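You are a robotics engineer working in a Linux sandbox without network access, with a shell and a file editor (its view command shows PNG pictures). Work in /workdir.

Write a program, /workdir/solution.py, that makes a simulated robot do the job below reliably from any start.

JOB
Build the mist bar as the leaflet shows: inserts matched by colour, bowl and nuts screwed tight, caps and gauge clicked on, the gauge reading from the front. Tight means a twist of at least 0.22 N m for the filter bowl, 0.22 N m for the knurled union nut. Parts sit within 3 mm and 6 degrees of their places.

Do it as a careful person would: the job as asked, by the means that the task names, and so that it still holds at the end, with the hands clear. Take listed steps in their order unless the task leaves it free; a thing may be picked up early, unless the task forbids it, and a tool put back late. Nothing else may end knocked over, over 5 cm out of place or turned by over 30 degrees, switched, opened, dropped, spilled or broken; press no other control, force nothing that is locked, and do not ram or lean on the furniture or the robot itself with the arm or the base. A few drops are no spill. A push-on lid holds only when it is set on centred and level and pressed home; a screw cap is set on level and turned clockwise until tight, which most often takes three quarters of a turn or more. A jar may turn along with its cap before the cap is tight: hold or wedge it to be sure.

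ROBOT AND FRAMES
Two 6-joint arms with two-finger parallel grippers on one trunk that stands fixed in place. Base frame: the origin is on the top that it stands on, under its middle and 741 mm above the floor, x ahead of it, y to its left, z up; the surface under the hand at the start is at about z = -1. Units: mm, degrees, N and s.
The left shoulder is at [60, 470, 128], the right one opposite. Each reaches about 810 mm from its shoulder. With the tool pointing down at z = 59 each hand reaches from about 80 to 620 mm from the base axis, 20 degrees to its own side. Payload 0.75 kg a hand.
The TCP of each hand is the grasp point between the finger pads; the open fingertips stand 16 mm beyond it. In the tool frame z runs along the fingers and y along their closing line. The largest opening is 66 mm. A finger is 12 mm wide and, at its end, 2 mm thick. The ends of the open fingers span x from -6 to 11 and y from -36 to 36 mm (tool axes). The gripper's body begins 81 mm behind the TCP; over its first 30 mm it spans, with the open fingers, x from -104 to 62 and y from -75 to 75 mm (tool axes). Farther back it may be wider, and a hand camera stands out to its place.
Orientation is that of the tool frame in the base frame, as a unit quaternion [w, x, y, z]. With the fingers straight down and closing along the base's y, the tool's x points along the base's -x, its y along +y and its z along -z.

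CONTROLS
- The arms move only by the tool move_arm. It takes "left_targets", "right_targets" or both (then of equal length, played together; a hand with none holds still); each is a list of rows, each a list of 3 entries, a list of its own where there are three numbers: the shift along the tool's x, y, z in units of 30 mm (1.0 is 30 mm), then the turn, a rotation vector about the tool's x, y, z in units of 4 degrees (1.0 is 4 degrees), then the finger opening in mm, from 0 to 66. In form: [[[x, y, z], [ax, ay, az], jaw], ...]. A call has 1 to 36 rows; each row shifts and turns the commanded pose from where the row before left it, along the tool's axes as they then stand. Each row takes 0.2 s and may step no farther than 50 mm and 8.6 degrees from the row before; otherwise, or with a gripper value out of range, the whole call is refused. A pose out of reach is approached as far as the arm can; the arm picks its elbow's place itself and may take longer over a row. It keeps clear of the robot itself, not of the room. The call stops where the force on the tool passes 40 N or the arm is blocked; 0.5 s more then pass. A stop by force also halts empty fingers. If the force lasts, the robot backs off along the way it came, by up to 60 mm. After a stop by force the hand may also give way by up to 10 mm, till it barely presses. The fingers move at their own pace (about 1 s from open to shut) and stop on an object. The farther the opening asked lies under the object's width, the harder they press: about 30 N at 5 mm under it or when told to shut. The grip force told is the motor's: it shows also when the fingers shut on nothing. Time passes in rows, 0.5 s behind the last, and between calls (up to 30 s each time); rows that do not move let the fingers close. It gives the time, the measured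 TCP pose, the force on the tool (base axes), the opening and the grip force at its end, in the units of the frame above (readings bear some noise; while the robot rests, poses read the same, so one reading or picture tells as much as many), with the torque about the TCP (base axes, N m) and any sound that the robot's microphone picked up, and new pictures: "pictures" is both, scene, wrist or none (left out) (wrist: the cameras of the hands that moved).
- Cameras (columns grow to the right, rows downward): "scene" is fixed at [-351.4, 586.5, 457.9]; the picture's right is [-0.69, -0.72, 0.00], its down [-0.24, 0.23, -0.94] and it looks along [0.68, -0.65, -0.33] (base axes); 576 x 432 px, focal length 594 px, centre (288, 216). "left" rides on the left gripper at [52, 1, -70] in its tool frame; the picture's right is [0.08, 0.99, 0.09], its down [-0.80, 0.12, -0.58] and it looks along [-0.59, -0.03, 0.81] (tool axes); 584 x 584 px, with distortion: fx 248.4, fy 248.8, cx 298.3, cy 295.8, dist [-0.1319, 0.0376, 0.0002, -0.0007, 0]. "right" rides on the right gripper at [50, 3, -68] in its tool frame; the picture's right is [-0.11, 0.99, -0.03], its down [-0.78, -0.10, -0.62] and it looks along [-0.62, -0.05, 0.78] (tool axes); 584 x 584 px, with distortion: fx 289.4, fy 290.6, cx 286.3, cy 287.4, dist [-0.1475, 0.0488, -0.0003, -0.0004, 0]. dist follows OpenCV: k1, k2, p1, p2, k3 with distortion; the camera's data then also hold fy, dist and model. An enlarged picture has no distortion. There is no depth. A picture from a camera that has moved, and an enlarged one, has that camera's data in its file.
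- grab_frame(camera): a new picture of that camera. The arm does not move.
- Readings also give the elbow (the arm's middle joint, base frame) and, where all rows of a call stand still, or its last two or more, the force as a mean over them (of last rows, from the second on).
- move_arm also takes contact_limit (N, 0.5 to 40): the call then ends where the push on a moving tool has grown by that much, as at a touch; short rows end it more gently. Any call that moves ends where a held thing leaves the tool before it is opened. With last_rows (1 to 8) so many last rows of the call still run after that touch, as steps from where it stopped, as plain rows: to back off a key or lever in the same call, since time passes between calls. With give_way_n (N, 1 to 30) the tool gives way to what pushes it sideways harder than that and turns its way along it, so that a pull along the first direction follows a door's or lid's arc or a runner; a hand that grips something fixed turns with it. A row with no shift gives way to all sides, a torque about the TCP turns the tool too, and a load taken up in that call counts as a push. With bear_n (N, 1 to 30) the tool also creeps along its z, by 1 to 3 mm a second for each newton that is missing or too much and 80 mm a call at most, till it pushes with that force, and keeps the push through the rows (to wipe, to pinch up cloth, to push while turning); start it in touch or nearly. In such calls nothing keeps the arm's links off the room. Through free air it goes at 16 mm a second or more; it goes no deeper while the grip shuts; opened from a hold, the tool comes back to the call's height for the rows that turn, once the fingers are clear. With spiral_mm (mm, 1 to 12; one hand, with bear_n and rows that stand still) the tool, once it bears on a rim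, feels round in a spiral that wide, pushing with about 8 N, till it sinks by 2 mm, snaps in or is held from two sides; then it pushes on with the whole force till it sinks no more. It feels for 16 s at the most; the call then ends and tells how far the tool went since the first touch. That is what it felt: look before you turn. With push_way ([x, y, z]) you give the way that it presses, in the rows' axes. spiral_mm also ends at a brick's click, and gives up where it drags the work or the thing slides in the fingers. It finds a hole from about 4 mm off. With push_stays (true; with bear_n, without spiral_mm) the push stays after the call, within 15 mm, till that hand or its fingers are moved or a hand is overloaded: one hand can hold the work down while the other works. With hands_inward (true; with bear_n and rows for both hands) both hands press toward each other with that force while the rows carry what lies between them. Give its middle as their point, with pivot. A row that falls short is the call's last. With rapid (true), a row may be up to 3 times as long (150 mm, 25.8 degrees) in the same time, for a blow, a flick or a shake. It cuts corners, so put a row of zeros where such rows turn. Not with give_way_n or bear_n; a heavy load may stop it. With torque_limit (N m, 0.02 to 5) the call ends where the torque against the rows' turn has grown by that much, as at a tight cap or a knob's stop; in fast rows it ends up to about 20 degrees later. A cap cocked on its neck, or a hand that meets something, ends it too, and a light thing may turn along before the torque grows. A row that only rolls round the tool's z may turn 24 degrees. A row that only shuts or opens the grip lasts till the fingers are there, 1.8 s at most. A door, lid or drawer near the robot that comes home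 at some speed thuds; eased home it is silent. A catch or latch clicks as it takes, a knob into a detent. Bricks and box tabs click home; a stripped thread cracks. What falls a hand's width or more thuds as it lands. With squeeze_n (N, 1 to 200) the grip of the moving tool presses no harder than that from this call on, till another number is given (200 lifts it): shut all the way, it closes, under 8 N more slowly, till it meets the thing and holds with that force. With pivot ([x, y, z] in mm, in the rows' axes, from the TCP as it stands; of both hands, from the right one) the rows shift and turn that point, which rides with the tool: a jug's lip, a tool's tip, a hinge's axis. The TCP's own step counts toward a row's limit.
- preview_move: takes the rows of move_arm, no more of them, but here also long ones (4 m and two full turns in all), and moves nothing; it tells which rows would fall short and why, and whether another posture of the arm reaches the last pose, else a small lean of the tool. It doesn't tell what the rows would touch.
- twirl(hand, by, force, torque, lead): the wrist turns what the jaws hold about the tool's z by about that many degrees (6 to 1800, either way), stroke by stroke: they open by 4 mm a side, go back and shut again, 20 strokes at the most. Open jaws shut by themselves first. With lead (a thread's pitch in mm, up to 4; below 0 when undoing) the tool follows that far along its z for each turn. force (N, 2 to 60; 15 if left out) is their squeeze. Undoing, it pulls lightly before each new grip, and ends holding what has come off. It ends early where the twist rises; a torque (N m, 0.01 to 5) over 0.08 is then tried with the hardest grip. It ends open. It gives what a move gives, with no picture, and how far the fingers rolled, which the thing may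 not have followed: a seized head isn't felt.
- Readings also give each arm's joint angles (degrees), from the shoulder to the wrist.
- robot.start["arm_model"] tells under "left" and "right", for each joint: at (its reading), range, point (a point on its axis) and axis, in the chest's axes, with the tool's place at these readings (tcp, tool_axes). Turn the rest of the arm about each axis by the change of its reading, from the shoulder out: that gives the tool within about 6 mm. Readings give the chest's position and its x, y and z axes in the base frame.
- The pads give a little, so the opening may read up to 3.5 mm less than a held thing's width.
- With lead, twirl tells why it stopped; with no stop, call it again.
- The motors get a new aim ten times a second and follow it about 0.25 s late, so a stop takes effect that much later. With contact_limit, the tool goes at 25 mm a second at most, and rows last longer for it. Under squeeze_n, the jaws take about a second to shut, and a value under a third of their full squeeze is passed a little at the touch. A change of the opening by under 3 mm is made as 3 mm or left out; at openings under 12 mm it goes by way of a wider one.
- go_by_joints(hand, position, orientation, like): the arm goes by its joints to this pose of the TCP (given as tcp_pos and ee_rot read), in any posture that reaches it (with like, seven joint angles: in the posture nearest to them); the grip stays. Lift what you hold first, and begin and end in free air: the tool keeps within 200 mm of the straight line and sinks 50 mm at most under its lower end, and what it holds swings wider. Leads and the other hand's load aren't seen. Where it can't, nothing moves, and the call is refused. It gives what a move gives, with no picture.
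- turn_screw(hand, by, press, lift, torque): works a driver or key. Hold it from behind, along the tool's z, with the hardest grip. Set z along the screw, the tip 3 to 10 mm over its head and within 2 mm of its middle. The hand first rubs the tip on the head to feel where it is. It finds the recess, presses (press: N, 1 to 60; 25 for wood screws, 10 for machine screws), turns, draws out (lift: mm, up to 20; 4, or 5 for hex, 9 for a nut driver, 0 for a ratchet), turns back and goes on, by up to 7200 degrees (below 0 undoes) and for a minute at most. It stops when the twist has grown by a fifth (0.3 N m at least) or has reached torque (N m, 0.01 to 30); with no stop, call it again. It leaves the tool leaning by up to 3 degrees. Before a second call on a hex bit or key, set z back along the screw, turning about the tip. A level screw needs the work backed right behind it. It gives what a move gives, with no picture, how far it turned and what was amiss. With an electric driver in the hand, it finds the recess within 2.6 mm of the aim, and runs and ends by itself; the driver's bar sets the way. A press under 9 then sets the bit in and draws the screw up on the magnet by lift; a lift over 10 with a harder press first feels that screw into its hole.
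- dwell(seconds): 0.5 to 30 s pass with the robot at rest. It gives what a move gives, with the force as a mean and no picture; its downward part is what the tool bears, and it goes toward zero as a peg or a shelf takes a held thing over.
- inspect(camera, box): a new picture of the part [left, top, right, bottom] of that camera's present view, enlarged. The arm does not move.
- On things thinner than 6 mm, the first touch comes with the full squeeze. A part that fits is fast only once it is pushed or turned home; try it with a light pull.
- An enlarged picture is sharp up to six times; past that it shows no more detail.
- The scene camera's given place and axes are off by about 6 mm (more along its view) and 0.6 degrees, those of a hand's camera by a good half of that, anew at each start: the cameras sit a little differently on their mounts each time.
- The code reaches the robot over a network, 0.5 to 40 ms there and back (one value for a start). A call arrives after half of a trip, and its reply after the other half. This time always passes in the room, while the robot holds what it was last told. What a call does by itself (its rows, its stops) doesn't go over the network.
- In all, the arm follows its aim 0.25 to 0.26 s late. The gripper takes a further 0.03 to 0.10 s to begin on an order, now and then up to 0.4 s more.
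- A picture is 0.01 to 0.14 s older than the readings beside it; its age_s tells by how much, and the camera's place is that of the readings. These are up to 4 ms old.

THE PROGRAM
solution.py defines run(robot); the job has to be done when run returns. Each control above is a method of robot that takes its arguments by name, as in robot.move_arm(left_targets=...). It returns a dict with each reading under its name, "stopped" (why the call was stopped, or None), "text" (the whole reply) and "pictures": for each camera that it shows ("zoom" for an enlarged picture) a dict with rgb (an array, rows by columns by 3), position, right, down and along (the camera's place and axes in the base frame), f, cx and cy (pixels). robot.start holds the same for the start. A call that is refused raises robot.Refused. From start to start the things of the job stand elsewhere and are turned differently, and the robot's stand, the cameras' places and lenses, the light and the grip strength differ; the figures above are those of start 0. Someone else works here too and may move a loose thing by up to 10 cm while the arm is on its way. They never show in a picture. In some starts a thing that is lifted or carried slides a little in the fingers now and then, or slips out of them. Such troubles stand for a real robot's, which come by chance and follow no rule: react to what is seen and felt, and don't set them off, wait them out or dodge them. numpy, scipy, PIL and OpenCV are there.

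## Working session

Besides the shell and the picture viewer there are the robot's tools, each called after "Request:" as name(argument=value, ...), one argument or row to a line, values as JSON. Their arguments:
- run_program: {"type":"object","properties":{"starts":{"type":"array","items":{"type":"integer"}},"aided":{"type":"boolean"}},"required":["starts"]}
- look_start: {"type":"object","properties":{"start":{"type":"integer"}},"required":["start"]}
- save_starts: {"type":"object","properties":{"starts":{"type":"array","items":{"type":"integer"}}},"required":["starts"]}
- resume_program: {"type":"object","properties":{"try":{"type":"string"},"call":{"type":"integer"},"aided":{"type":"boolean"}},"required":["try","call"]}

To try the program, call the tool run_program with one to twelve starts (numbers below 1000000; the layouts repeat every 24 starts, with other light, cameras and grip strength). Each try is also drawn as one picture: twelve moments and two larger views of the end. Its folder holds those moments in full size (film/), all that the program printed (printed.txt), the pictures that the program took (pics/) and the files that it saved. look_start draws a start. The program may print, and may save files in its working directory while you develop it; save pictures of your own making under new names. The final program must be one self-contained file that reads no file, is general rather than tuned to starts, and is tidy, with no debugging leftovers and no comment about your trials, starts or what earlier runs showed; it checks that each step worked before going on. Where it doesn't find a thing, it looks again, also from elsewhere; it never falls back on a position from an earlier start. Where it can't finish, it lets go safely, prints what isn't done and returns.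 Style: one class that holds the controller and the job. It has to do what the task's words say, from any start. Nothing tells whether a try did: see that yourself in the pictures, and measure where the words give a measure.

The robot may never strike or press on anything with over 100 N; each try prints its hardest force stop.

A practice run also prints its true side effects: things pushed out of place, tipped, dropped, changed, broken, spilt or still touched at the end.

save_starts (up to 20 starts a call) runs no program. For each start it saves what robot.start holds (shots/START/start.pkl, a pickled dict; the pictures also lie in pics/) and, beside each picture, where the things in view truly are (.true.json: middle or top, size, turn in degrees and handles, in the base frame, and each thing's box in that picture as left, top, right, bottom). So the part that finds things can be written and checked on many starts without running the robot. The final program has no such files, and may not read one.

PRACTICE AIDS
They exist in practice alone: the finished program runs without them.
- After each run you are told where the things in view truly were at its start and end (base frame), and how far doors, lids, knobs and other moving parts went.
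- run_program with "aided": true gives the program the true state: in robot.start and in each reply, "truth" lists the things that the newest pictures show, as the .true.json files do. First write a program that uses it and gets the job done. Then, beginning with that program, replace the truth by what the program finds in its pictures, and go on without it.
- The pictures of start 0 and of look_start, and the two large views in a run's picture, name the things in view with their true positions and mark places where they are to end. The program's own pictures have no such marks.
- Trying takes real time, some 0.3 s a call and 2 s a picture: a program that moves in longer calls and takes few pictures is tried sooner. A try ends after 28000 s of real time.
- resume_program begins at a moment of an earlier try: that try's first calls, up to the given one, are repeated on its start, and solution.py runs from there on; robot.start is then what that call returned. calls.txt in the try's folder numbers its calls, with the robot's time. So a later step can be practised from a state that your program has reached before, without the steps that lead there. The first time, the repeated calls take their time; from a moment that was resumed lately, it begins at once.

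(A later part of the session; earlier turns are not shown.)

```bash
cd /workdir && cat src/80_handle.py
```

```text
    # ------------------------------------------------------------------ close looks

    def look(self, arm, things, margin):
        """An enlarged picture of things, with some room around them."""
        angles = np.arange(8) * np.pi / 4
        view = self.snap(arm, np.vstack([
            carried(thing.pose, circle(self.radius(thing) + margin, level, angles)) for thing in things
            for level in (SHAPES[thing.kind][0][1] * self.scale - margin, self.height(thing) + margin)]))
        if arm.load and arm.load is not things[0]:
            view.held = [Record(kind=arm.load.kind, pose=view.tool @ arm.grip)]
        return view

    def neighbours(self, thing):
        """What stands near enough to hide some of a thing."""
        return [other for other in self.placed()
                if other is not thing and np.linalg.norm(other.pose[:2, 3] - thing.pose[:2, 3]) < 80]

    @staticmethod
    def sure(part):
        """The score from which a part counts as seen on the bar or in the hand, where a dark nut shows poorly."""
        return SURE - (0.1 if part.kind == "nut" else 0.02)

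    def lose(self, part, why):
        """Forget a part's place, so that it is looked for again."""
        self.misses.append((part.kind, self.middle(part)))
        if part.neck:
            part.neck.parts = [other for other in part.neck.parts if other is not part]
        part.pose = part.neck = None
        raise RuntimeError(f"the {part.kind} {why}")

    def lose_load(self, arm):
        part, arm.load = arm.load, None
        part.pose = self.tool(arm) @ arm.grip
        self.lose(part, "slipped out of the fingers")

    def colours(self, view, thing, points):
        """The colours at those of a thing's points that a view shows, and which these are."""
        points = carried(thing.pose, points * self.scale)
        seen = self.in_sight(view, points, [thing])
        column, row = project(view, points[seen]).round().astype(int).T
        return view.rgb[row, column].astype(float), seen

    def read_needle(self, view, gauge):
        """Turn a gauge's pose so that its x runs along the red needle. Returns whether the needle shows."""
        angles, radii = np.arange(360) * DEG, np.linspace(5, 12, 15)
        colours, seen = self.colours(view, gauge, circle(radii, 38, angles[:, None]).reshape(-1, 3))
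        redness = np.zeros(len(seen))
        redness[seen] = colours[:, 0] - colours[:, 1]
        redness[seen] -= np.median(redness[seen]) if seen.any() else 0
        redness = redness.reshape(len(angles), -1).mean(1)
        if redness.max() < 12:
            return False
        weights = np.maximum(0, redness - redness.max() / 2) * (np.abs(wrapped(angles - angles[redness.argmax()])) < 0.4)
        gauge.pose = gauge.pose @ frame(about_z(np.angle(weights @ np.exp(1j * angles))))
        return True

    def locate(self, arm, part):
        """Measure a loose part from close by, trying it both ways round."""
        view = self.look(arm, [part], 14)
        flipped = Record(kind=part.kind, pose=part.pose @ frame(about_y(np.pi), UP * self.height(part)))
        if abs(part.pose[2, 2]) < 0.1:
            middle = frame(origin=self.middle(part))
            flipped.pose = middle @ frame(about_z(np.pi)) @ inverse(middle) @ part.pose
        freedom, hiding = self.resting_freedom(part, (5, 5, 2), 0.12), self.neighbours(part)
        score = self.fit([part], [view], freedom, (10, 4, 1.5), hiding)
        if part.kind not in ("seal", "screen"):
            rival = self.fit([flipped], [view], freedom, (10, 4, 1.5), hiding)
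            if rival > score + 0.03 * (part.pose[2, 2] > 0.9):
                part.pose, score = flipped.pose, rival
        if score < SURE:
            self.lose(part, "isn't where it was seen")
        if part.kind == "gauge":
            self.read_needle(view, part)

    def measure_grip(self, arm):
        """Measure how the held part sits between the fingers."""
        part = arm.load
        for doubt in (1, 3):
            part.pose = self.tool(arm) @ arm.grip
            view = self.look(arm, [part], 4 * doubt)
            freedom = freedoms((1.5 * doubt, 0.7, 1.5 * doubt), (1.5 * DEG, 4 * DEG * doubt, 0), axes=view.tool)
            if self.fit([part], [view], freedom, (4 * doubt, 3, 1.2), self.neighbours(part)) > self.sure(part):
                if part.kind == "gauge":
                    self.read_needle(view, part)
                arm.grip = inverse(view.tool) @ part.pose
                return
        part.pose = self.tool(arm) @ arm.grip
        if self.opening(arm) < 2:
            self.lose_load(arm)
        raise RuntimeError(f"the {part.kind} can't be made out between the fingers")

    def measure_neck(self, arm, neck):
        """Measure a neck and what is on it from nearly straight above."""
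        stack = [neck] + neck.parts
        view = self.look(arm, stack, 8)
        self.fit(stack, [view], freedoms((1.5, 1.5, 0.5)), (4, 1.5))
        for part in neck.parts:
            if part.kind == "riser":
                self.fit([part], [view], freedoms((0.6, 0.6, 0.3), (DEG, DEG, 0)), (3, 1.2), self.neighbours(part))

    def in_line(self, part, neck):
        """Whether a part stands upright on its neck's axis, at least as low as where it meets it."""
        return (np.linalg.norm(self.middle(part)[:2] - neck.pose[:2, 3]) < 3 and part.pose[2, 2] > np.cos(6 * DEG)
                and self.level(part, neck) < HANDLING[part.kind].meets[-1] + 3)

    def level(self, part, neck):
        """The height of a part's foot over the bench, at nominal size."""
        return (part.pose[2, 3] - neck.pose[2, 3]) / self.scale

    def measure_fitted(self, arm, part, neck):
        """See that a part stands on its neck, and measure its level there."""
        self.set_jaw(arm, 2 * self.radius(part) + 16)
        view, hiding = self.look(arm, [part], 10), self.neighbours(part)
        if self.fit([part], [view], freedoms((0.7, 0.7, 2), (DEG, DEG, 0)), (6, 3, 1.2), hiding) < self.sure(part):
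            self.lose(part, "isn't on its seat")
        if part.kind == "gauge":
            self.read_needle(view, part)
        if not self.in_line(part, neck):
            raise RuntimeError(f"the {part.kind} sits askew")
        if HANDLING[part.kind].tight:
            part.pose = shifted(neck.pose, UP * self.level(part, neck) * self.scale)
            self.fit([part], [view], freedoms((0.15, 0.4, 3), axes=view.tool), (4, 1.5), hiding)
        return self.level(part, neck)

    # ------------------------------------------------------------------ handling

    def press(self, arm, goal, force, depth=np.inf, beyond=3.0):
        """Lower the tool to a pose or a little beyond it, pushing harder as it meets resistance: gently at first,
        and with up to a force over the last part of the way. Returns the way left and whether something clicked."""
        q = self.motors_for(arm, goal)
        give = arm_jacobian(arm.shoulder, q, goal[:3, 3])[2] / STIFFNESS
        downward = (self.motors_for(arm, shifted(goal, -3 * UP)) - q) / (0.08 * DEG)
        lead = np.clip(np.clip(arm.aim - self.joints(arm), -DRAG, DRAG) + DRAG * downward, -DRAG, DRAG)
        push, stalls, clicked, left = 0.0, 0, False, self.tool(arm)[2, 3] - goal[2, 3]
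        for _ in range(40):
            lead += 0.4 * (self.motors_for(arm, shifted(goal, UP * left)) - self.joints(arm))
            aim = self.motors_for(arm, shifted(goal, UP * (left - np.clip(left + 1, 0, 3)))) + lead - give * push
            stopped = self.play(arm, [(arm.aim + aim) / 2, aim])
            clicked = "snap" in str(self.reading.get("heard"))
            before, left = left, self.tool(arm)[2, 3] - goal[2, 3]
            stalls = stalls + 1 if before - left < 0.8 else 0
            most = force if left < depth else min(force, GENTLE)
            held_up = stalls >= 2 and (self.push_on(arm) > most + 4 or push > most + 10)
            if stopped or clicked or held_up or left < -beyond or self.push_on(arm) > 32:
                break
            push += (3 if most <= GENTLE else 4.5) if stalls else -min(push, 2.0) * (before - left > 4)
        self.play(arm, list(np.linspace(arm.aim, self.joints(arm), 3)))
        return left, clicked

    def reach_down(self, arm, tool, rise):
        """Come down onto a tool pose from some way above it."""
        self.glide(arm, self.backed(tool, rise))
        self.settle(arm, self.backed(tool, rise), across=1.5, along=4)
        self.glide(arm, tool, 7)
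        self.settle(arm, tool, (0, 0, 12), across=0.8, along=1.0, tries=5)
        if np.linalg.norm(self.tool(arm)[:3, 3] - tool[:3, 3]) > 3:
            raise RuntimeError("the fingers are held up on their way down")

    def close_on(self, arm, part):
        arm.jaw = 0.0
        self.play(arm, [arm.aim], squeeze_n=HANDLING[part.kind].squeeze)
        if not max(1.5, self.width(part) - 4.5) < self.opening(arm) < self.width(part) + 2.5:
            raise RuntimeError(f"the fingers didn't close on the {part.kind}")

    def let_go(self, arm, rise):
        """Open the fingers a little and lift them off what they held."""
        if arm.load:
            arm.load.pose, arm.load = self.tool(arm) @ arm.grip, None
        if arm.jaw == 0:
            self.set_jaw(arm, max(14.0, self.opening(arm) + 9))
        self.rise(arm, rise)

    def rise(self, arm, distance):
        """Lift the tool, as far as the arm reaches."""
        tool = self.tool(arm)
        path = self.line(arm, tool, self.backed(tool, distance), 8) if distance > 3 else []
        self.follow(arm, [q for q in path if self.in_range(q, -4 * DEG)])
        self.correct_aim(arm)

    def approach(self, part, neck):
        """Bring a hand over a loose part and locate it from there. Returns the move that is to be made with it."""
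        for _ in range(4):
            move, before = self.plan_move(part, neck), part.pose
            move.arm.jaw = min(66.0, self.width(part) + 30)
            self.travel(move.arm, self.backed(before @ inverse(move.grip), 55))
            self.locate(move.arm, part)
            change = inverse(before) @ part.pose
            if np.linalg.norm(change[:3, 3]) < 6 and np.linalg.norm(turn_of(change)) < 8 * DEG:
                return move
        raise RuntimeError(f"the {part.kind} doesn't keep still")

    def pick(self, part, move):
        arm, tool = move.arm, part.pose @ inverse(move.grip)
        jaws = np.minimum(66, self.width(part) + np.array([9] if part.kind == "seal" else [22, 14, 8]))
        q, obstacles = self.motors_for(arm, tool), self.obstacles(but=part)
        rooms = np.array([self.clearance(arm, q, jaw, obstacles) for jaw in jaws])
        self.set_jaw(arm, jaws[np.argmax(rooms >= min(2.0, rooms.max()))])
        self.reach_down(arm, tool, 12 if part.kind in ("seal", "insert") else 24)
        self.close_on(arm, part)
        arm.load, arm.grip = part, inverse(self.tool(arm)) @ part.pose
        arm.grip[1, 3] = move.grip[1, 3]
        self.rise(arm, 45)
        self.measure_grip(arm)

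    def carrying(self, arm, goal):
        """The tool pose that brings the held part to a pose."""
        return goal @ inverse(arm.grip)

    def set_down(self, arm, goal):
        """Put the held part down on the bench."""
        self.travel(arm, shifted(self.carrying(arm, goal), 35 * UP))
        self.measure_grip(arm)
        tool = self.carrying(arm, goal)
        self.glide(arm, shifted(tool, 6 * UP), 8)
        self.settle(arm, shifted(tool, 6 * UP), arm.grip[:3, 3], across=2, along=2)
        self.press(arm, tool, GENTLE)
        self.let_go(arm, 50)

    def over_neck(self, arm, neck, goal, level):
        """The tool pose that holds the part's foot at a nominal height on the axis of what stands on a neck."""
        guide = next((part for part in neck.parts if part.kind == "riser" and level > 90), neck).pose
        height = neck.pose[2, 3] + level * self.scale
        return self.carrying(arm, frame(goal[:3, :3], np.r_[carried(guide, UP * (height - guide[2, 3]))[:2], height]))

    def pass_onto(self, arm, neck, goal, meet):
        """Lower the held part over the edge that it meets at some height, feeling around if it catches there.
        From the last such edge it goes on to its seat. Returns whether it clicked."""
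        part = arm.load
        how = HANDLING[part.kind]
        end = SEAL_RELEASE if part.kind == "seal" else how.seat if meet == how.meets[-1] else meet - 7
        force, beyond = (how.push, 3.0) if end == how.seat else (GENTLE, -1.0)
        for nudge in NUDGES:
            hover = shifted(self.over_neck(arm, neck, goal, meet + 3.5), nudge)
            self.glide(arm, hover, 6)
            self.settle(arm, hover, arm.grip[:3, 3], across=1.2, along=2)
            self.measure_grip(arm)
            self.settle(arm, shifted(self.over_neck(arm, neck, goal, meet + 3.5), nudge), arm.grip[:3, 3], across=0.45)
            low = shifted(self.over_neck(arm, neck, goal, end), nudge)
            left, clicked = self.press(arm, low, force, meet - end - 3, beyond)
            if clicked or left < max(3.0, meet - end - 4) or part.kind == "seal":
                return clicked
        raise RuntimeError(f"the {part.kind} catches on its way down")

    def press_home(self, arm, part, seat):
        """Press on a part's top with the fingertips. Returns whether it clicked."""
        how, rotation = HANDLING[part.kind], self.tool(arm)[:3, :3]
        top = seat[:3, 3] + UP * self.height(part)
        tool = frame(rotation, top - rotation @ (4, 0, 16))
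        above = shifted(tool, UP * (max(0.0, part.pose[2, 3] - seat[2, 3]) + 5))
        self.glide(arm, shifted(above, 8 * UP), 8)
        self.set_jaw(arm, max(3.0, how.pad * self.scale))
        self.glide(arm, above, 5)
        self.settle(arm, above, (4, 0, 16), across=0.6)
        left, clicked = self.press(arm, tool, 24 if how.push > 8 else 10)
        part.pose[2, 3] = seat[2, 3] + left
        self.rise(arm, 30)
        return clicked

    def mount(self, arm, neck, goal):
        """Set the held part on its neck and push it down. Returns whether it clicked."""
        part = arm.load
        how = HANDLING[part.kind]
        top = max(self.level(thing, neck) + self.height(thing) / self.scale for thing in [neck] + neck.parts)
        hover = self.over_neck(arm, neck, goal, top + 22)
        self.travel(arm, shifted(hover, -35 * unit(hover[:3, 0] * (1, 1, 0))))
        self.measure_neck(arm, neck)
        self.measure_grip(arm)
        self.glide(arm, self.over_neck(arm, neck, goal, top + 12))
        self.settle(arm, self.over_neck(arm, neck, goal, top + 10), arm.grip[:3, 3], across=1.5, along=4)
        clicked = [self.pass_onto(arm, neck, goal, meet) for meet in how.meets][-1]
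        self.let_go(arm, self.height(part) - how.pinch + 18)
        return clicked

    def send_home(self, arm, part, neck, clicked):
        """Look at a part on its neck, and press on it till it is down on its seat."""
        for tries_left in (2, 1, 0):
            proud = self.measure_fitted(arm, part, neck) - HANDLING[part.kind].seat
            if clicked or proud < 2.0 and (part.kind not in CLICKING or not tries_left):
                return
            if tries_left:
                clicked = self.press_home(arm, part, self.seat_of(part, neck))
        raise RuntimeError(f"the {part.kind} doesn't go home")

    def twist_on(self, arm):
        """The torque with which the held part resists a clockwise turn."""
        return self.reading[arm.name + "_wrist_torque"][2]

    def tighten(self, arm, axis, drag):
        """Turn on in small steps till the twist is well beyond tight. Returns the highest twist felt beyond the drag."""
        start, lead = self.tool(arm), arm.aim - self.joints(arm)
        pivot, twist, angle, turned, step = frame(origin=axis), 0.0, 0.0, 0.0, 1.2 * DEG
        for _ in range(24):
            angle += step
            q = self.motors_for(arm, pivot @ frame(about_z(-angle)) @ inverse(pivot) @ start)
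            if not self.in_range(q, -4 * DEG) or self.play(arm, [q + lead] * 3):
                break
            twist = max(twist, self.twist_on(arm) - drag)
            if twist > 1.7 * TIGHT_TORQUE or angle > 10 * DEG and twist < 0.6 * TIGHT_TORQUE:
                break
            before, turned = turned, -turn_of(self.tool(arm) @ inverse(start))[2]
            step = np.clip(0.6 * DEG + turned - before, 0.7 * DEG, 3 * DEG)
        self.play(arm, [self.joints(arm) + lead] * 2)
        return twist

    def screw(self, arm, part, neck):
        """Turn a part that rests on its thread clockwise, stroke by stroke, till it is tight."""
        how = HANDLING[part.kind]
        level = np.clip(self.level(part, neck), how.tight, how.seat)
        part.pose = shifted(neck.pose, UP * level * self.scale)
        top = max(thing.pose[2, 3] + self.height(thing) for thing in neck.parts + [part]) + 32
        self.rise(arm, top - self.tool(arm)[2, 3])
        arm, tilt, (first, last) = self.plan_strokes(part, arm)

        def holding(spin, sunk=0.0):
            return shifted(part.pose, -UP * sunk) @ inverse(self.grip_on(part, tilt, spin, 0))

        arm.jaw = self.width(part) + 8
        self.travel(arm, self.raised(holding(first), top))
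        self.reach_down(arm, holding(first), 24)
        spins, twist = np.linspace(first, last, int((first - last) / (7 * DEG)) + 2), 0.0
        sinking, drags = (first - spins) / (2 * np.pi) * PITCH, [0.05]
        for _ in range(int(6 * PITCH / sinking[-1]) + 3):
            self.close_on(arm, part)
            before = self.tool(arm)
            stroke = [self.motors_for(arm, holding(spin, sunk)) for spin, sunk in zip(spins, sinking)]
            if self.follow(arm, stroke[1:], torque_limit=0.2) or self.twist_on(arm) > np.median(drags) + 0.15:
                twist = self.tighten(arm, part.pose[:3, 3], np.median(drags))
            else:
                drags.append(self.twist_on(arm))
            turned = -turn_of(self.tool(arm) @ inverse(before))[2] % (2 * np.pi)
            turned -= 2 * np.pi * (turned > 1.9 * np.pi)
            self.set_jaw(arm, self.width(part) + 8)
            self.correct_aim(arm)
            if twist > 1.5 * TIGHT_TORQUE:
                break
            level = max(how.tight, level - turned / (2 * np.pi) * PITCH)
            part.pose = shifted(neck.pose, UP * level * self.scale)
            back = np.linspace(first - turned, first, int(abs(turned) / (7 * DEG)) + 2)
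            self.follow(arm, [self.motors_for(arm, holding(spin)) for spin in back])
            self.settle(arm, holding(first), (0, 0, 12), across=0.8, along=1.0, tries=4)
        self.rise(arm, 28)
        proud = min(level + 1, self.measure_fitted(arm, part, neck)) - how.tight
        self.rise(arm, top - self.tool(arm)[2, 3])
        if twist < 1.5 * TIGHT_TORQUE or proud > 2.5:
            raise RuntimeError(f"the {part.kind} didn't screw down tight")
```

```bash
cd /workdir && cat src/70_plan.py src/90_job.py
```

```text
    # ------------------------------------------------------------------ keeping clear

    def obstacles(self, but=None):
        """Points on all that stands on the bench."""
        return np.vstack(self.fixtures + [carried(thing.pose, skin(thing.kind) * self.scale) for thing in self.placed(but)])

    def clearance(self, arm, q, jaw, obstacles, loaded=False):
        """How far the hand, the forearm and perhaps the load keep from obstacles and the bench, beyond a margin."""
        tool, joints, _ = arm_chain(arm.shoulder, q + self.joint_error(arm, q))
        local = (obstacles - tool[:3, 3]) @ tool[:3, :3]
        body = local[(local[:, 2] < -30) & (np.abs(local[:, 1]) < 120)]
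        near = local[(local[:, 2] < 110) & (np.abs(local[:, 0]) < 80) & (np.abs(local[:, 1]) < 100)]
        gaps = [np.maximum(low - body, body - high).max(1) - 5 for low, high in HAND_BOXES]
        x, y, z = near[:, 0], np.abs(near[:, 1]) - jaw / 2, near[:, 2]
        levels, *faces = np.array(FINGER[::-1]).T
        back, front, inner, outer = (np.interp(z, levels, face) for face in faces)
        gaps.append(np.max([back - x, x - front, inner - y, y - outer, z - 16, -80 - z], 0) - 2.5)
        high = obstacles[obstacles[:, 2] > min(joints[2:4, 2]) - 90] - joints[2]
        forearm = unit(joints[3] - joints[2])
        gaps.append(np.linalg.norm(high - np.outer(np.clip(high @ forearm, 0, FOREARM), forearm), axis=1) - 45)
        for corners, margin in ((finger_corners(jaw, 1), 0), (finger_corners(jaw, -1), 0), (HAND_CORNERS, 6)):
            corners = carried(tool, corners.reshape(-1, 3))
            gaps.append(corners[:, 2] - self.floor(corners) - margin)
        if loaded and arm.load:
            x, y, z = carried(inverse(arm.grip), near).T
            gaps.append(np.max([np.hypot(x, y) - self.radius(arm.load), -z, z - self.height(arm.load)], 0) - 2.5)
        return np.concatenate(gaps + [[30.0]]).min()

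    @staticmethod
    def raised(pose, height):
        return shifted(pose, UP * max(0.0, height - pose[2, 3]))

    def reachable(self, arm, pose):
        """Motor angles for a pose, drawn in toward the shoulder and leaned as far as the arm needs."""
        inward = unit((arm.shoulder - pose[:3, 3]) * (1, 1, 0))
        for drawn in range(0, 400, 8):
            q = self.motors_for(arm, shifted(pose, inward * drawn))
            if q[2] > JOINT_LOW[2]:
                break
        return np.clip(q, JOINT_LOW, JOINT_HIGH)

    def parking(self, arm):
        return self.reachable(arm, self.outlook(arm, 0, 260, 0, 0, 0))

    def route_room(self, arm, route, obstacles):
        """The least room along a route, where more is asked the farther the tool is from both of its ends."""
        corners = [arm.aim] + route
        path = np.vstack([np.linspace(a, b, int(np.abs((b - a) * (1, 1, 1, 1, 1, 0.3)).max() / (2.5 * DEG)) + 2)
                          for a, b in zip(corners[:-1], corners[1:])])
        places = np.array([arm_chain(arm.shoulder, q)[0][:3, 3] for q in path])
        asked = np.clip(0.3 * np.linalg.norm(places[:, None] - places[[0, -1]], axis=2).min(1), 0, 22)
        jaw = max(self.opening(arm), arm.jaw)
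        room = np.array([self.clearance(arm, q, jaw, obstacles, loaded=True) for q in path]) - asked
        return room.min() - min(room[0], room[-1], 6)

    def route_to(self, arm, end):
        """Swing to motor angles by the lowest route that keeps clear."""
        obstacles, best = self.obstacles(), (-np.inf, None)
        ends = self.tool(arm), self.tool_at(arm, end)
        for height in (0, 150, 195, 240, 290, 350, 400):
            route = [self.reachable(arm, self.raised(pose, height)) for pose in ends if pose[2, 3] < height] + [end]
            room = self.route_room(arm, route, obstacles)
            if room > best[0] + 0.5:
                best = room, route
            if room > -1:
                break
        stopped = self.swing(arm, best[1])
        if stopped:
            raise RuntimeError(stopped)

    def park(self, arm):
        if np.abs(self.joints(arm) - self.parking(arm)).max() > 8 * DEG:
            self.route_to(arm, self.parking(arm))

    def travel(self, arm, goal):
        """Bring one hand to a pose, or as near as it gets, with the other one out of the way."""
        self.park(self.other(arm))
        self.route_to(arm, self.reachable(arm, goal))

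    # ------------------------------------------------------------------ choosing grips

    def width(self, part):
        return HANDLING[part.kind].width * self.scale

    def grip_on(self, part, tilt, spin, offset=3.0):
        """A part's pose in the tool frame, with the hand tilted against its axis and spun about it."""
        how, rotation = HANDLING[part.kind], about_y(np.pi + tilt * DEG)
        depth = 8 if part.kind == "bowl" else 12 if abs(tilt) < 30 else 13.5
        origin = (offset, 0, depth) - rotation @ (0, how.aside, how.pinch) * self.scale
        return frame(rotation @ about_z(-spin), origin)

    @staticmethod
    def backed(tool, distance):
        """A tool pose drawn back upward, square to the fingers' closing line."""
        return shifted(tool, unit(UP - tool[:3, 1] * tool[2, 1]) * distance)

    def awkwardness(self, arm, tool, jaw, rise, obstacles):
        """A cost for coming down to a tool pose from some way above it: for little room, and for joints near their ends."""
        if tool[2, 2] > -0.45 or abs(tool[2, 1]) > 0.55:
            return np.inf
        ends = [self.motors_for(arm, self.backed(tool, back)) for back in (0, rise)]
        slack = min(np.minimum(q - JOINT_LOW, JOINT_HIGH - q).min() for q in ends) / DEG
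        room = np.inf
        for q in np.linspace(*ends, int(rise / 30) + 2) if slack > 0 else ():
            room = min(room, self.clearance(arm, q, jaw, obstacles))
            if room < -1.5:
                break
        if slack <= 0 or room < -1.5:
            return np.inf
        return (np.interp(room, (-1.5, 0, 2, 10), (25, 6, 2, 0)) + np.interp(slack, (0, 5, 20), (8, 3, 0))
                + 15 * abs(tool[2, 1]) + abs(ends[0][3]) + 0.2 * abs(ends[0][5]))

    def spin_costs(self, arm, part, pose, tilt, rise, offset=3.0):
        """The awkwardness of holding a part at a pose, for each of the spins."""
        obstacles = self.obstacles(but=part)
        obstacles = obstacles[np.linalg.norm(obstacles[:, :2] - pose[:2, 3], axis=1) < 130 + 1.3 * obstacles[:, 2] + abs(tilt)]
        tools = [pose @ inverse(self.grip_on(part, tilt, spin, offset)) for spin in SPINS]
        return np.array([self.awkwardness(arm, tool, self.width(part) + 8, rise, obstacles) for tool in tools])

    def seat_of(self, part, neck):
        """A part's pose when it has been set on its neck."""
        return neck.pose @ frame(about_z(NEEDLE), UP * HANDLING[part.kind].seat * self.scale)

    def free_spots(self, part):
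        """Bare places on the bench where a part can be set down: in easy reach of either arm, and of both."""
        obstacles, shoulders = self.obstacles(but=part), np.array([arm.shoulder[:2] for arm in self.arms.values()])
        spots = np.array(list(product(np.arange(-100, 620, 12.0), np.arange(-480, 481, 12.0), [self.table])))
        bench = Delaunay(np.vstack([obstacles[obstacles[:, 2] < 5], *[board.corners for board in self.boards]])[:, :2])
        spots = spots[(bench.find_simplex(spots[:, :2]) >= 0) & (self.floor(spots, self.radius(part) + 20) <= self.table)]
        room = cKDTree(obstacles[:, :2]).query(spots[:, :2])[0] - self.radius(part)
        costs = np.interp(room, (10, 25, 70), (500, 40, 0)) + 0.04 * np.linalg.norm(spots - part.pose[:3, 3], axis=1)
        strain = np.interp(np.linalg.norm(spots[:, None, :2] - shoulders, axis=2), (150, 330, 450, 560, 900),
                           (60, 0, 0, 25, 400))
        chosen = []
        for reach in 2 * [*strain.T, strain.sum(1)]:
            chosen.append(spots[np.argmin(costs + reach)])
            costs += 30 * (np.linalg.norm(spots - chosen[-1], axis=1) < 70)
        return chosen

    def cheapest_move(self, part, poses, tilts, rise):
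        """The first move on the cheapest way of a part from the first of these poses to the last, by way of the others."""
        rises = [30] * (len(poses) - 1) + [rise]
        costs, moves = np.full((len(poses), len(poses)), np.inf), {}
        for arm, tilt in product(self.arms.values(), tilts):
            spins = [self.spin_costs(arm, part, pose, tilt, up) for pose, up in zip(poses, rises)
                     if pose is not poses[-1] or tilt in FITTING_TILTS]
            for (i, take), (j, give) in permutations(enumerate(spins), 2):
                a, b = [(take + give).argmin()] * 2 if part.kind == "gauge" else (take.argmin(), give.argmin())
                cost = 25 + take[a] + give[b] + 0.4 * min(abs(tilt), 25)
                if cost < costs[i, j]:
                    costs[i, j] = cost
                    moves[i, j] = Record(arm=arm, grip=self.grip_on(part, tilt, SPINS[a]), last=j == len(poses) - 1,
                                         goal=poses[j] @ frame(about_z(SPINS[b] - SPINS[a])))
        totals, onward = dijkstra(np.where(np.isfinite(costs), costs, 0).T.copy(), indices=len(poses) - 1,
                                  return_predecessors=True)
        return totals[0], moves.get((0, onward[0]))

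    def plan_move(self, part, neck):
        """The next move of a part toward its neck: straight there if a hand can, else to a better pose on the bench."""
        how, seat = HANDLING[part.kind], self.seat_of(part, neck)
        if part.kind == "seal":
            seat = shifted(seat, UP * (SEAL_RELEASE - how.seat) * self.scale)
        rise = neck.pose[2, 3] + how.meets[0] * self.scale + 14 - seat[2, 3]
        for tilts, enough in (([0], 36), (FITTING_TILTS, 56)):
            cost, move = self.cheapest_move(part, [part.pose, seat], tilts, rise)
            if cost < enough:
                return move
        spots = self.free_spots(part)
        standing = [self.resting(part.kind, part.tone, 0, 2.0 * k, spot) for k, spot in enumerate(spots)]
        lying = [self.resting(part.kind, part.tone, tilt * DEG, np.arctan2(*(arm.shoulder - spot)[1::-1]) + yaw, spot)
                 for tilt in RESTS[part.kind][1:2] for arm, spot in zip(self.arms.values(), spots) for yaw in (2.2, np.pi, -2.2)]
        upright = part.pose[2, 2] > 0.95
        for rests, tilts, enough in ((standing, FITTING_TILTS + ([] if upright else TURNING_TILTS[:6]), 95),
                                     (standing + lying, FITTING_TILTS + TURNING_TILTS, np.inf)):
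            cost, move = self.cheapest_move(part, [part.pose] + [rest.pose for rest in rests] + [seat], tilts, rise)
            if cost < enough:
                return move
        raise RuntimeError(f"no hand can take the {part.kind} where it is")

    def plan_strokes(self, part, present):
        """The arm, the tilt, and the first and last spin of the longest clockwise stroke that keeps clear."""
        best = Record(worth=0)
        for tilt, arm in product(FITTING_TILTS, (present, self.other(present))):
            if best.worth > 17 - 0.7 * abs(tilt):
                break
            costs = self.spin_costs(arm, part, part.pose, tilt, 20, offset=0)
            rolls = [self.motors_for(arm, part.pose @ inverse(self.grip_on(part, tilt, spin, 0)))[5] for spin in SPINS]
            for first, length in product(range(len(SPINS)), range(3, 25)):
                run = first - np.arange(length + 1)
                worth = (min(length, 9) + 0.3 * length + 10) - 0.7 * abs(tilt) - costs[run].max()
                if worth > best.worth and np.abs(np.diff(np.take(rolls, run))).max() < 1:
                    best = Record(worth=worth, arm=arm, tilt=tilt, spins=SPINS[first] - np.array([0, length * SPINS[1]]))
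        if not best.worth:
            raise RuntimeError(f"no hand has room to turn the {part.kind}")
        return best.arm, best.tilt, best.spins

    # ------------------------------------------------------------------ the job

    def steps_left(self):
        """The leaflet's steps that are still to be done, in its order: each a kind of part and its neck."""
        filter_neck, socket, *ports = self.necks
        steps = [(kind, filter_neck) for kind in ("seal", "screen", "bowl")]
        steps += [(kind, port) for kind in ("insert", "riser", "nut", "cap") for port in ports] + [("gauge", socket)]
        return [(kind, neck) for kind, neck in steps if all(part.kind != kind for part in neck.parts)]

    def choose_part(self, kind, neck):
        """The insert of the neck's colour, or that one of like parts which leaves the least to be handed over."""
        parts = [part for part in self.parts
                 if part.kind == kind and part.neck is None and (kind != "insert" or part.tone == neck.tone)]
        necks = [other for needed, other in self.steps_left() if needed == kind]

        def strain(part, neck):
            reach = min(max(np.linalg.norm(thing.pose[:2, 3] - arm.shoulder[:2]) for thing in (part, neck))
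                        for arm in self.arms.values())
            way = np.linalg.norm(part.pose[:2, 3] - neck.pose[:2, 3])
            return np.clip(reach, 520, 640) + 0.01 * way - 500 * (way < 15)

        return min(permutations(parts), key=lambda order: sum(map(strain, order, necks)))[0]

    def do_step(self, kind, neck):
        self.search(kind)
        part, clicked = self.choose_part(kind, neck), False
        for _ in range(5):
            move = self.approach(part, neck)
            if self.in_line(part, neck):
                break
            self.pick(part, move)
            if move.last:
                clicked = self.mount(move.arm, neck, move.goal)
                break
            self.set_down(move.arm, move.goal)
        else:
            raise RuntimeError(f"the {kind} can't be brought into a good grip")
        self.send_home(move.arm, part, neck, clicked)
        if HANDLING[kind].tight:
            self.screw(move.arm, part, neck)
        part.neck = neck
        neck.parts.append(part)

    def free_hands(self):
        """After a setback: put down what is held, and lift the hands off the work."""
        for arm in self.arms.values():
            if arm.load:
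                self.rise(arm, 90)
                arm.load.pose = self.tool(arm) @ arm.grip
                spot = self.free_spots(arm.load)[HANDS.index(arm.name)]
                lowest = carried(arm.load.pose, skin(arm.load.kind) * self.scale)[:, 2].min()
                self.set_down(arm, shifted(arm.load.pose, spot - np.r_[self.middle(arm.load)[:2], lowest]))
            elif self.tool(arm)[2, 3] < 170:
                self.let_go(arm, 60)

    def build(self):
        self.survey()
        setbacks = Counter()
        while self.steps_left():
            kind, neck = self.steps_left()[0]
            try:
                if setbacks[kind, id(neck)]:
                    self.free_hands()
                self.do_step(kind, neck)
            except (RuntimeError, self.robot.Refused) as setback:
                print("Setback:", setback)
                setbacks[kind, id(neck)] += 1
                if setbacks[kind, id(neck)] > 5:
                    break
        for arm in self.arms.values():
            self.park(arm)


def run(robot):
    MistBarBuilder(robot).build()
```

```bash
cd /workdir && cat src/60_search.py
```

```text
    # ------------------------------------------------------------------ finding things

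    def on_plan(self, view, image):
        """A view's image laid out on the plan of the bench."""
        lens = np.array([[view.focal, 0, view.centre[0]], [0, view.focal, view.centre[1]], [0, 0, 1]])
        grid = np.array([[CELL, 0, PLAN_CORNER[0]], [0, CELL, PLAN_CORNER[1]], [0, 0, self.table], [0, 0, 1]])
        return cv2.warpPerspective(image, lens @ inverse(view.pose)[:3] @ grid, PLAN_SIZE, None,
                                   cv2.WARP_INVERSE_MAP | cv2.INTER_LINEAR, cv2.BORDER_REPLICATE)

    def lay_out(self, views):
        """Put views on the plan, leaving out the fingers, the far room and the known fixtures."""
        for view in views:
            rows, columns = view.rgb.shape[:2]
            steep = rays(view, np.dstack(np.meshgrid(np.linspace(0, columns, 60), np.linspace(0, rows, 60))))[..., 2]
            view.open = self.free_mask(view) * (cv2.resize(steep, (columns, rows)) < -0.45)
            for points in self.fixtures:
                points = points[carried(inverse(view.pose), points)[:, 2] > 20]
                if len(points):
                    cv2.fillConvexPoly(view.open, cv2.convexHull(project(view, points).astype(np.int32)), 0)
            blur = 0.4 * CELL * view.focal / (view.pose[2, 3] - self.table)
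            view.plan = self.on_plan(view, cv2.GaussianBlur(view.rgb, (0, 0), blur))
            view.covers, view.tones = self.on_plan(view, view.open * 255), {}

    def tone_map(self, views, tone, height, unseen=0.0):
        """For each cell at a height over the bench, how far the views agree that it has a tone."""
        total = np.zeros(PLAN_SIZE[::-1] + (2,), np.float32) + np.float32([90 * unseen, 90])
        for view in views:
            if tone not in view.tones:
                view.tones[tone] = np.dstack([tone_of(tone, view.plan) * view.covers, view.covers]).astype(np.uint8)
            part = height / (view.pose[2, 3] - self.table)
            lift = np.c_[np.eye(2) * (1 - part), (view.pose[:2, 3] - PLAN_CORNER) / CELL * part]
            weight = np.float32(view.focal / (view.pose[2, 3] - self.table)) ** 2
            total += cv2.warpAffine(view.tones[tone], lift, PLAN_SIZE) * weight
        return total[..., 0] / total[..., 1]

    def cell_place(self, row, column, height=0.0):
        return np.r_[PLAN_CORNER + CELL * np.array([column, row]), self.table + height]

    def best_views(self, views, place, count=4):
        """The views that show a place largest."""
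        def worth(view):
            pixels = project(view, place + box_corners([-8] * 3, [8] * 3)).round()
            column, row = np.clip(pixels, 0, np.array(view.open.shape[::-1]) - 1).astype(int).T
            return (view.open[row, column].mean() - 0.7) * view.focal / np.linalg.norm(view.pose[:3, 3] - place)
        return sorted([view for view in views if worth(view) > 0], key=worth, reverse=True)[:count]

    def find_bar(self, views):
        """Find the row of three coloured rings, and from it the bar's pose and the size of the kit."""
        rings = []
        for tone in TONES["insert"]:
            answer = cv2.filter2D(self.tone_map(views, tone, 47), -1, stencil("nut", 1.07, 0, 0))
            rings.append([(tone, self.cell_place(*cell)) for cell in peaks(answer, 5, 0.1)])
        best = 0.3
        for trio in product(*rings):
            for (first, a), (second, b), (third, c) in permutations(trio):
                self.scale = np.linalg.norm(c - a) / (NECKS[4][1] - NECKS[2][1])
                if abs(self.scale - 1) > 0.15 or np.linalg.norm((a + c) / 2 - b) > 7:
                    continue
                heading = about_z(np.arctan2(*(c - a)[1::-1]))
                necks = [Record(kind=kind, tone=tone, parts=[],
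                                pose=frame(heading, b + heading[:, 0] * (x - NECKS[3][1]) * self.scale))
                         for (kind, x), tone in zip(NECKS, (None, None, first, second, third))]
                score = self.fit(necks[2:] + necks[:2], views, freedoms((3, 3, 3), (0, 0, 0.02), 0.02), (8, 3, 1.5))
                if score > best:
                    best, self.necks, scale = score, necks, self.scale
        self.scale = scale if self.necks else 1.0
        return bool(self.necks)

    def find_rectangle(self, pale, sizes, yaws, place, distance):
        """The pose and size of the rectangle, within some distance of a place, that stands out most on a map."""
        best, cell, half = Record(score=-np.inf), 4.0, 180
        offsets = (np.arange(2 * half) - half) * cell
        far = np.hypot(*np.meshgrid(offsets, offsets)) > distance
        for yaw in yaws:
            axes = about_z(yaw)[:2, :2]
            sampling = np.c_[axes * cell, place[:2] - PLAN_CORNER - axes.sum(1) * half * cell] / CELL
            turned = cv2.warpAffine(pale, sampling, (2 * half, 2 * half), flags=cv2.WARP_INVERSE_MAP | cv2.INTER_LINEAR)
            for size in sizes:
                cells = (np.array(size) / cell / 2).astype(int) * 2 + 1
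                inner, outer = (cv2.boxFilter(turned, -1, tuple(cells + extra), normalize=False) for extra in (0, 8))
                answer = inner / cells.prod() - (outer - inner) / ((cells + 8).prod() - cells.prod()) - far
                row, column = np.unravel_index(answer.argmax(), answer.shape)
                if answer[row, column] > best.score:
                    middle = np.r_[place[:2] + axes @ offsets[[column, row]], self.table]
                    best = Record(score=answer[row, column], pose=frame(about_z(yaw), middle), size=np.array(size))
        return best

    def find_furniture(self, views):
        """Find the leaflet's stand behind the bar and the two boards, and note all that stands fixed."""
        pale = self.tone_map(views, "pale", 6, unseen=0.5)
        bar = self.necks[2].pose
        yaws = np.arctan2(bar[1, 0], bar[0, 0]) + np.arange(-30, 31, 1.5) * DEG
        sizes = [(width, 0.46 * width) for width in range(364, 490, 16)]
        stand = self.find_rectangle(pale, sizes, yaws, carried(bar, (0, 330, 0)), 200)
        width, depth = stand.size
        ridge = (0.365 * width - depth / 2, min(0.64 * width, 295))
        section = np.vstack([np.linspace((side * (depth / 2 + 4), 0), ridge, 24) for side in (-1, 1)])
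        tent = [(x, y, z) for x in np.linspace(-1, 1, 32) * (width / 2 + 5) for y, z in section]
        self.fixtures = [carried(stand.pose, tent)]
        self.fixtures += [carried(self.necks[0].pose, box_surface(*box, 4) * self.scale) for box in BAR_BOXES]
        self.fixtures += [lathe(ARM_BASE, 10) + arm.shoulder * (1, 1, 0) for arm in self.arms.values()]
        mast = lathe([(22, 110), (26, 500)], 10)
        self.fixtures += [lathe(MAST_BASE, 6), mast - np.outer(mast[:, 2] - 110, (MAST_LEAN, 0, 0))]
        cells = PLAN_CORNER + CELL * np.dstack(np.meshgrid(*map(np.arange, PLAN_SIZE)))
        self.in_reach = np.any([np.linalg.norm(cells - arm.shoulder[:2], axis=2) < 730 for arm in self.arms.values()], 0)
        self.in_reach &= np.linalg.norm(cells - bar[:2, 3], axis=2) < 640
        for size in BOARD_SIZES:
            board = self.find_rectangle(pale, [np.array(size) * self.scale], np.arange(0, 180, 2) * DEG, bar[:3, 3], 560)
            board.corners = carried(board.pose, box_corners(np.r_[-board.size / 2, 0], np.r_[board.size / 2, 0]))
            cells = (board.corners[:, :2] - PLAN_CORNER) / CELL
            cv2.fillConvexPoly(pale, cv2.convexHull(cells.astype(np.int32)), 0)
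            self.boards.append(board)

    def floor(self, points, margin=3.0):
        """The height of the bench, or of a board on it, under points."""
        on_board = [(np.abs(carried(inverse(board.pose), points)[..., :2]) < board.size / 2 + margin).all(-1)
                    for board in self.boards]
        return self.table + np.any(on_board, 0) * BOARD_TOP * self.scale

    def resting(self, kind, tone, tilt, yaw, place):
        """A part that rests with its middle over a place."""
        thing = Record(kind=kind, tone=tone, pose=frame(about_z(yaw) @ about_y(tilt)))
        radii, heights = np.array(SHAPES[kind]).T * self.scale
        lowest = (heights * np.cos(tilt) - radii * np.sin(tilt)).min()
        thing.pose[:3, 3] = place - self.middle(thing) * (1, 1, 0) - UP * lowest
        return thing

    def guesses(self, views, kind, tone, tilt, count):
        """Parts at the places where the views agree on the right tone in the right shape."""
        lying = 0 < tilt < np.pi
        level = self.middle(self.resting(kind, tone, tilt, 0, np.zeros(3)))[2] if tilt else TELLTALE[kind] * self.scale
        choices, answers = [], []
        for support in np.array([0, BOARD_TOP, HOLDER_TOP][:3 if kind in ("seal", "gauge") else 2]) * self.scale:
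            tones = self.tone_map(views, tone, support + level)
            for yaw in np.arange(0, np.pi, np.pi / 10) if lying else [0]:
                choices.append((support, yaw))
                answers.append(cv2.filter2D(tones, -1, stencil(kind, self.scale, tilt, yaw)))
        answers = np.array(answers) * self.in_reach
        for row, column in peaks(answers.max(0), count, 0.08):
            order = np.argsort(-answers[:, row, column])
            support, yaw = choices[order[0]]
            turns = 1 if not lying else 2 if kind in ("riser", "screen") else 8
            for extra in np.arange(turns) * 2 * np.pi / turns:
                guess = self.resting(kind, tone, tilt, yaw + extra, self.cell_place(row, column, support))
                guess.likeness = answers[order[0], row, column]
                yield guess

    def overlap(self, a, b):
        """Whether two things claim the same room."""
        for one, another in ((a, b), (b, a)):
            x, y, z = carried(inverse(one.pose), carried(another.pose, np.outer([.1, .3, .5, .7, .9], UP) * self.height(another))).T
            if np.any((np.hypot(x, y) < self.radius(one) + 0.4 * self.radius(another)) & (z > -3) & (z < self.height(one) + 3)):
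                return True
        return False

    def placed(self, but=None):
        """The necks, and the parts that rest at a known place."""
        held = [arm.load for arm in self.arms.values()] + [but]
        return self.necks + [part for part in self.parts
                             if part.pose is not None and not any(part is other for other in held)]

    @staticmethod
    def resting_freedom(part, shift, yaw):
        """How a resting part's pose may be off: one that lies may also be turned."""
        x, y, z = part.pose[:3, 2]
        return freedoms(shift, (0, 0.6 * yaw, yaw) if abs(z) < 0.9 else (0, 0, 0), axes=about_z(np.arctan2(y, x)))

    def weigh(self, views, guess):
        """Fit a guess to the views and note how much it is worth."""
        best = self.best_views(views, self.middle(guess))
        score = self.fit([guess], best, self.resting_freedom(guess, (4, 4, 4), 0.2), (8, 4, 2))
        doubts = sum(np.linalg.norm(self.middle(guess) - place) < 15 for kind, place in self.misses if kind == guess.kind)
        guess.worth = score + 0.3 * guess.likeness - 0.08 * (doubts + (len(best) < 2)) - 0.04 * (guess.pose[2, 2] < 0.9)
        guess.views = best
        return guess

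    def confirm(self, guess):
        """Whether a closer picture bears a doubtful guess out."""
        arm = self.point_at(self.middle(guess), 150, 0, 0)
        view = self.look(arm, [guess], 10)
        self.fit([guess], [view] + guess.views[:2], self.resting_freedom(guess, (3, 3, 3), 0.1), (6, 3))
        return self.fit([guess], [view], self.resting_freedom(guess, (1, 1, 1), 0.03), (3, 1.5), self.neighbours(guess)) > 0.36

    def take_stock(self, views):
        """Look in these views for the parts whose place isn't known: first for standing ones, then in any pose."""
        def missing():
            return {(part.kind, part.tone): part for part in self.parts if part.pose is None}

        def vacant(guess):
            return not any(self.overlap(guess, thing) for thing in self.placed())

        found, looks = [], 10
        for tilts in (slice(1), slice(1, None)):
            found += [self.weigh(views, guess) for kind, tone in missing() for tilt in RESTS[kind][tilts]
                      for guess in self.guesses(views, kind, tone, tilt * DEG, 5 if tilt else 20 if kind == "cap" else 8)
                      if vacant(guess)]
            for guess in sorted(found, key=lambda guess: -guess.worth):
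                part = missing().get((guess.kind, guess.tone))
                if part and vacant(guess) and guess.worth > (0.3 if tilts.start and looks else 0.58):
                    looks -= guess.worth <= 0.58
                    if guess.worth > 0.58 or self.confirm(guess):
                        part.pose = guess.pose

    def point_at(self, place, distance, lean, sway):
        """Point the nearer hand at a place, from this distance or from as much farther as keeps it clear."""
        arm = min(self.arms.values(), key=lambda arm: np.linalg.norm(arm.shoulder - place))
        x, y, _ = place - arm.shoulder
        lean += np.interp(np.hypot(x, y), (150, 450, 650), (-14, 0, 24))
        rotation = self.outlook(arm, -arm.side * np.arctan2(y, x) / DEG, 0, 0, lean, sway)[:3, :3]
        poses = [frame(rotation, place - rotation @ (10 - 0.15 * back, 0, back)) for back in np.arange(distance, 480, 40)]
        arm.jaw, obstacles = 66.0, self.obstacles()
        clear = (pose for pose in poses if self.clearance(arm, self.reachable(arm, pose), arm.jaw, obstacles) > 20)
        self.travel(arm, next(clear, poses[-1]))
        return arm

    def look_around(self, place, span):
        """Views of a patch of the bench from three sides."""
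        rim = place + circle(span, 20, np.arange(12) * np.pi / 6)
        views = [self.snap(self.point_at(place, 1.8 * span, *slant), rim) for slant in ((0, 20), (18, 0), (0, -20))]
        self.lay_out(views)
        return views

    def survey(self):
        """Picture the bench from above, calibrate the arms and find the bar, the furniture and the parts."""
        for arm in self.arms.values():
            self.swing(arm, [self.reachable(arm, self.raised(self.tool(arm), TRAVEL_HEIGHT)), self.parking(arm)])
        for change in np.array([(0, 0, 0, 0, 0), (8, -25, 30, 3, 0), (-7, -45, -30, 5, 0)]):
            for arm in self.arms.values():
                arm.jaw = 0.0
                for outlook in SURVEY + change:
                    self.swing(arm, [self.reachable(arm, self.outlook(arm, *outlook))])
                    self.survey_views.append(self.snap(arm))
                self.swing(arm, [self.parking(arm)])
            if self.calibrate() < 1.0:
                levels = self.landmarks[:, 2]
                self.table = float(np.median(levels[np.abs(levels + 4) < 12]))
                self.lay_out(self.survey_views)
                if self.find_bar(self.survey_views):
                    break
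        else:
            raise RuntimeError("the bar isn't found")
        self.find_furniture(self.survey_views)
        self.lay_out(self.survey_views)
        views = list(self.survey_views)
        for board in self.boards[::-1]:
            views += self.look_around(board.pose[:3, 3], 135)
        self.take_stock(views)

    def search(self, kind):
        """Look for missing parts of a kind: around where one was seen last, then all over the bench."""
        def missing():
            return any(part.kind == kind and part.pose is None for part in self.parts)

        last = [place * (1, 1, 0) for missed, place in self.misses if missed == kind][-1:]
        ring = [place + offset for place in last for offset in circle(170, 0, np.arange(4) * np.pi / 2)]
        bench = [carried(self.necks[2].pose, (x, y, 0)) for x in (0, 220, 440, -220, -440) for y in (-130, 110)]
        for place, span in [(place, 135) for place in last] + [(place, 170) for place in ring + bench]:
            if missing():
                self.take_stock(self.look_around(place, span))
        if missing():
            raise RuntimeError(f"a {kind} isn't found")
```

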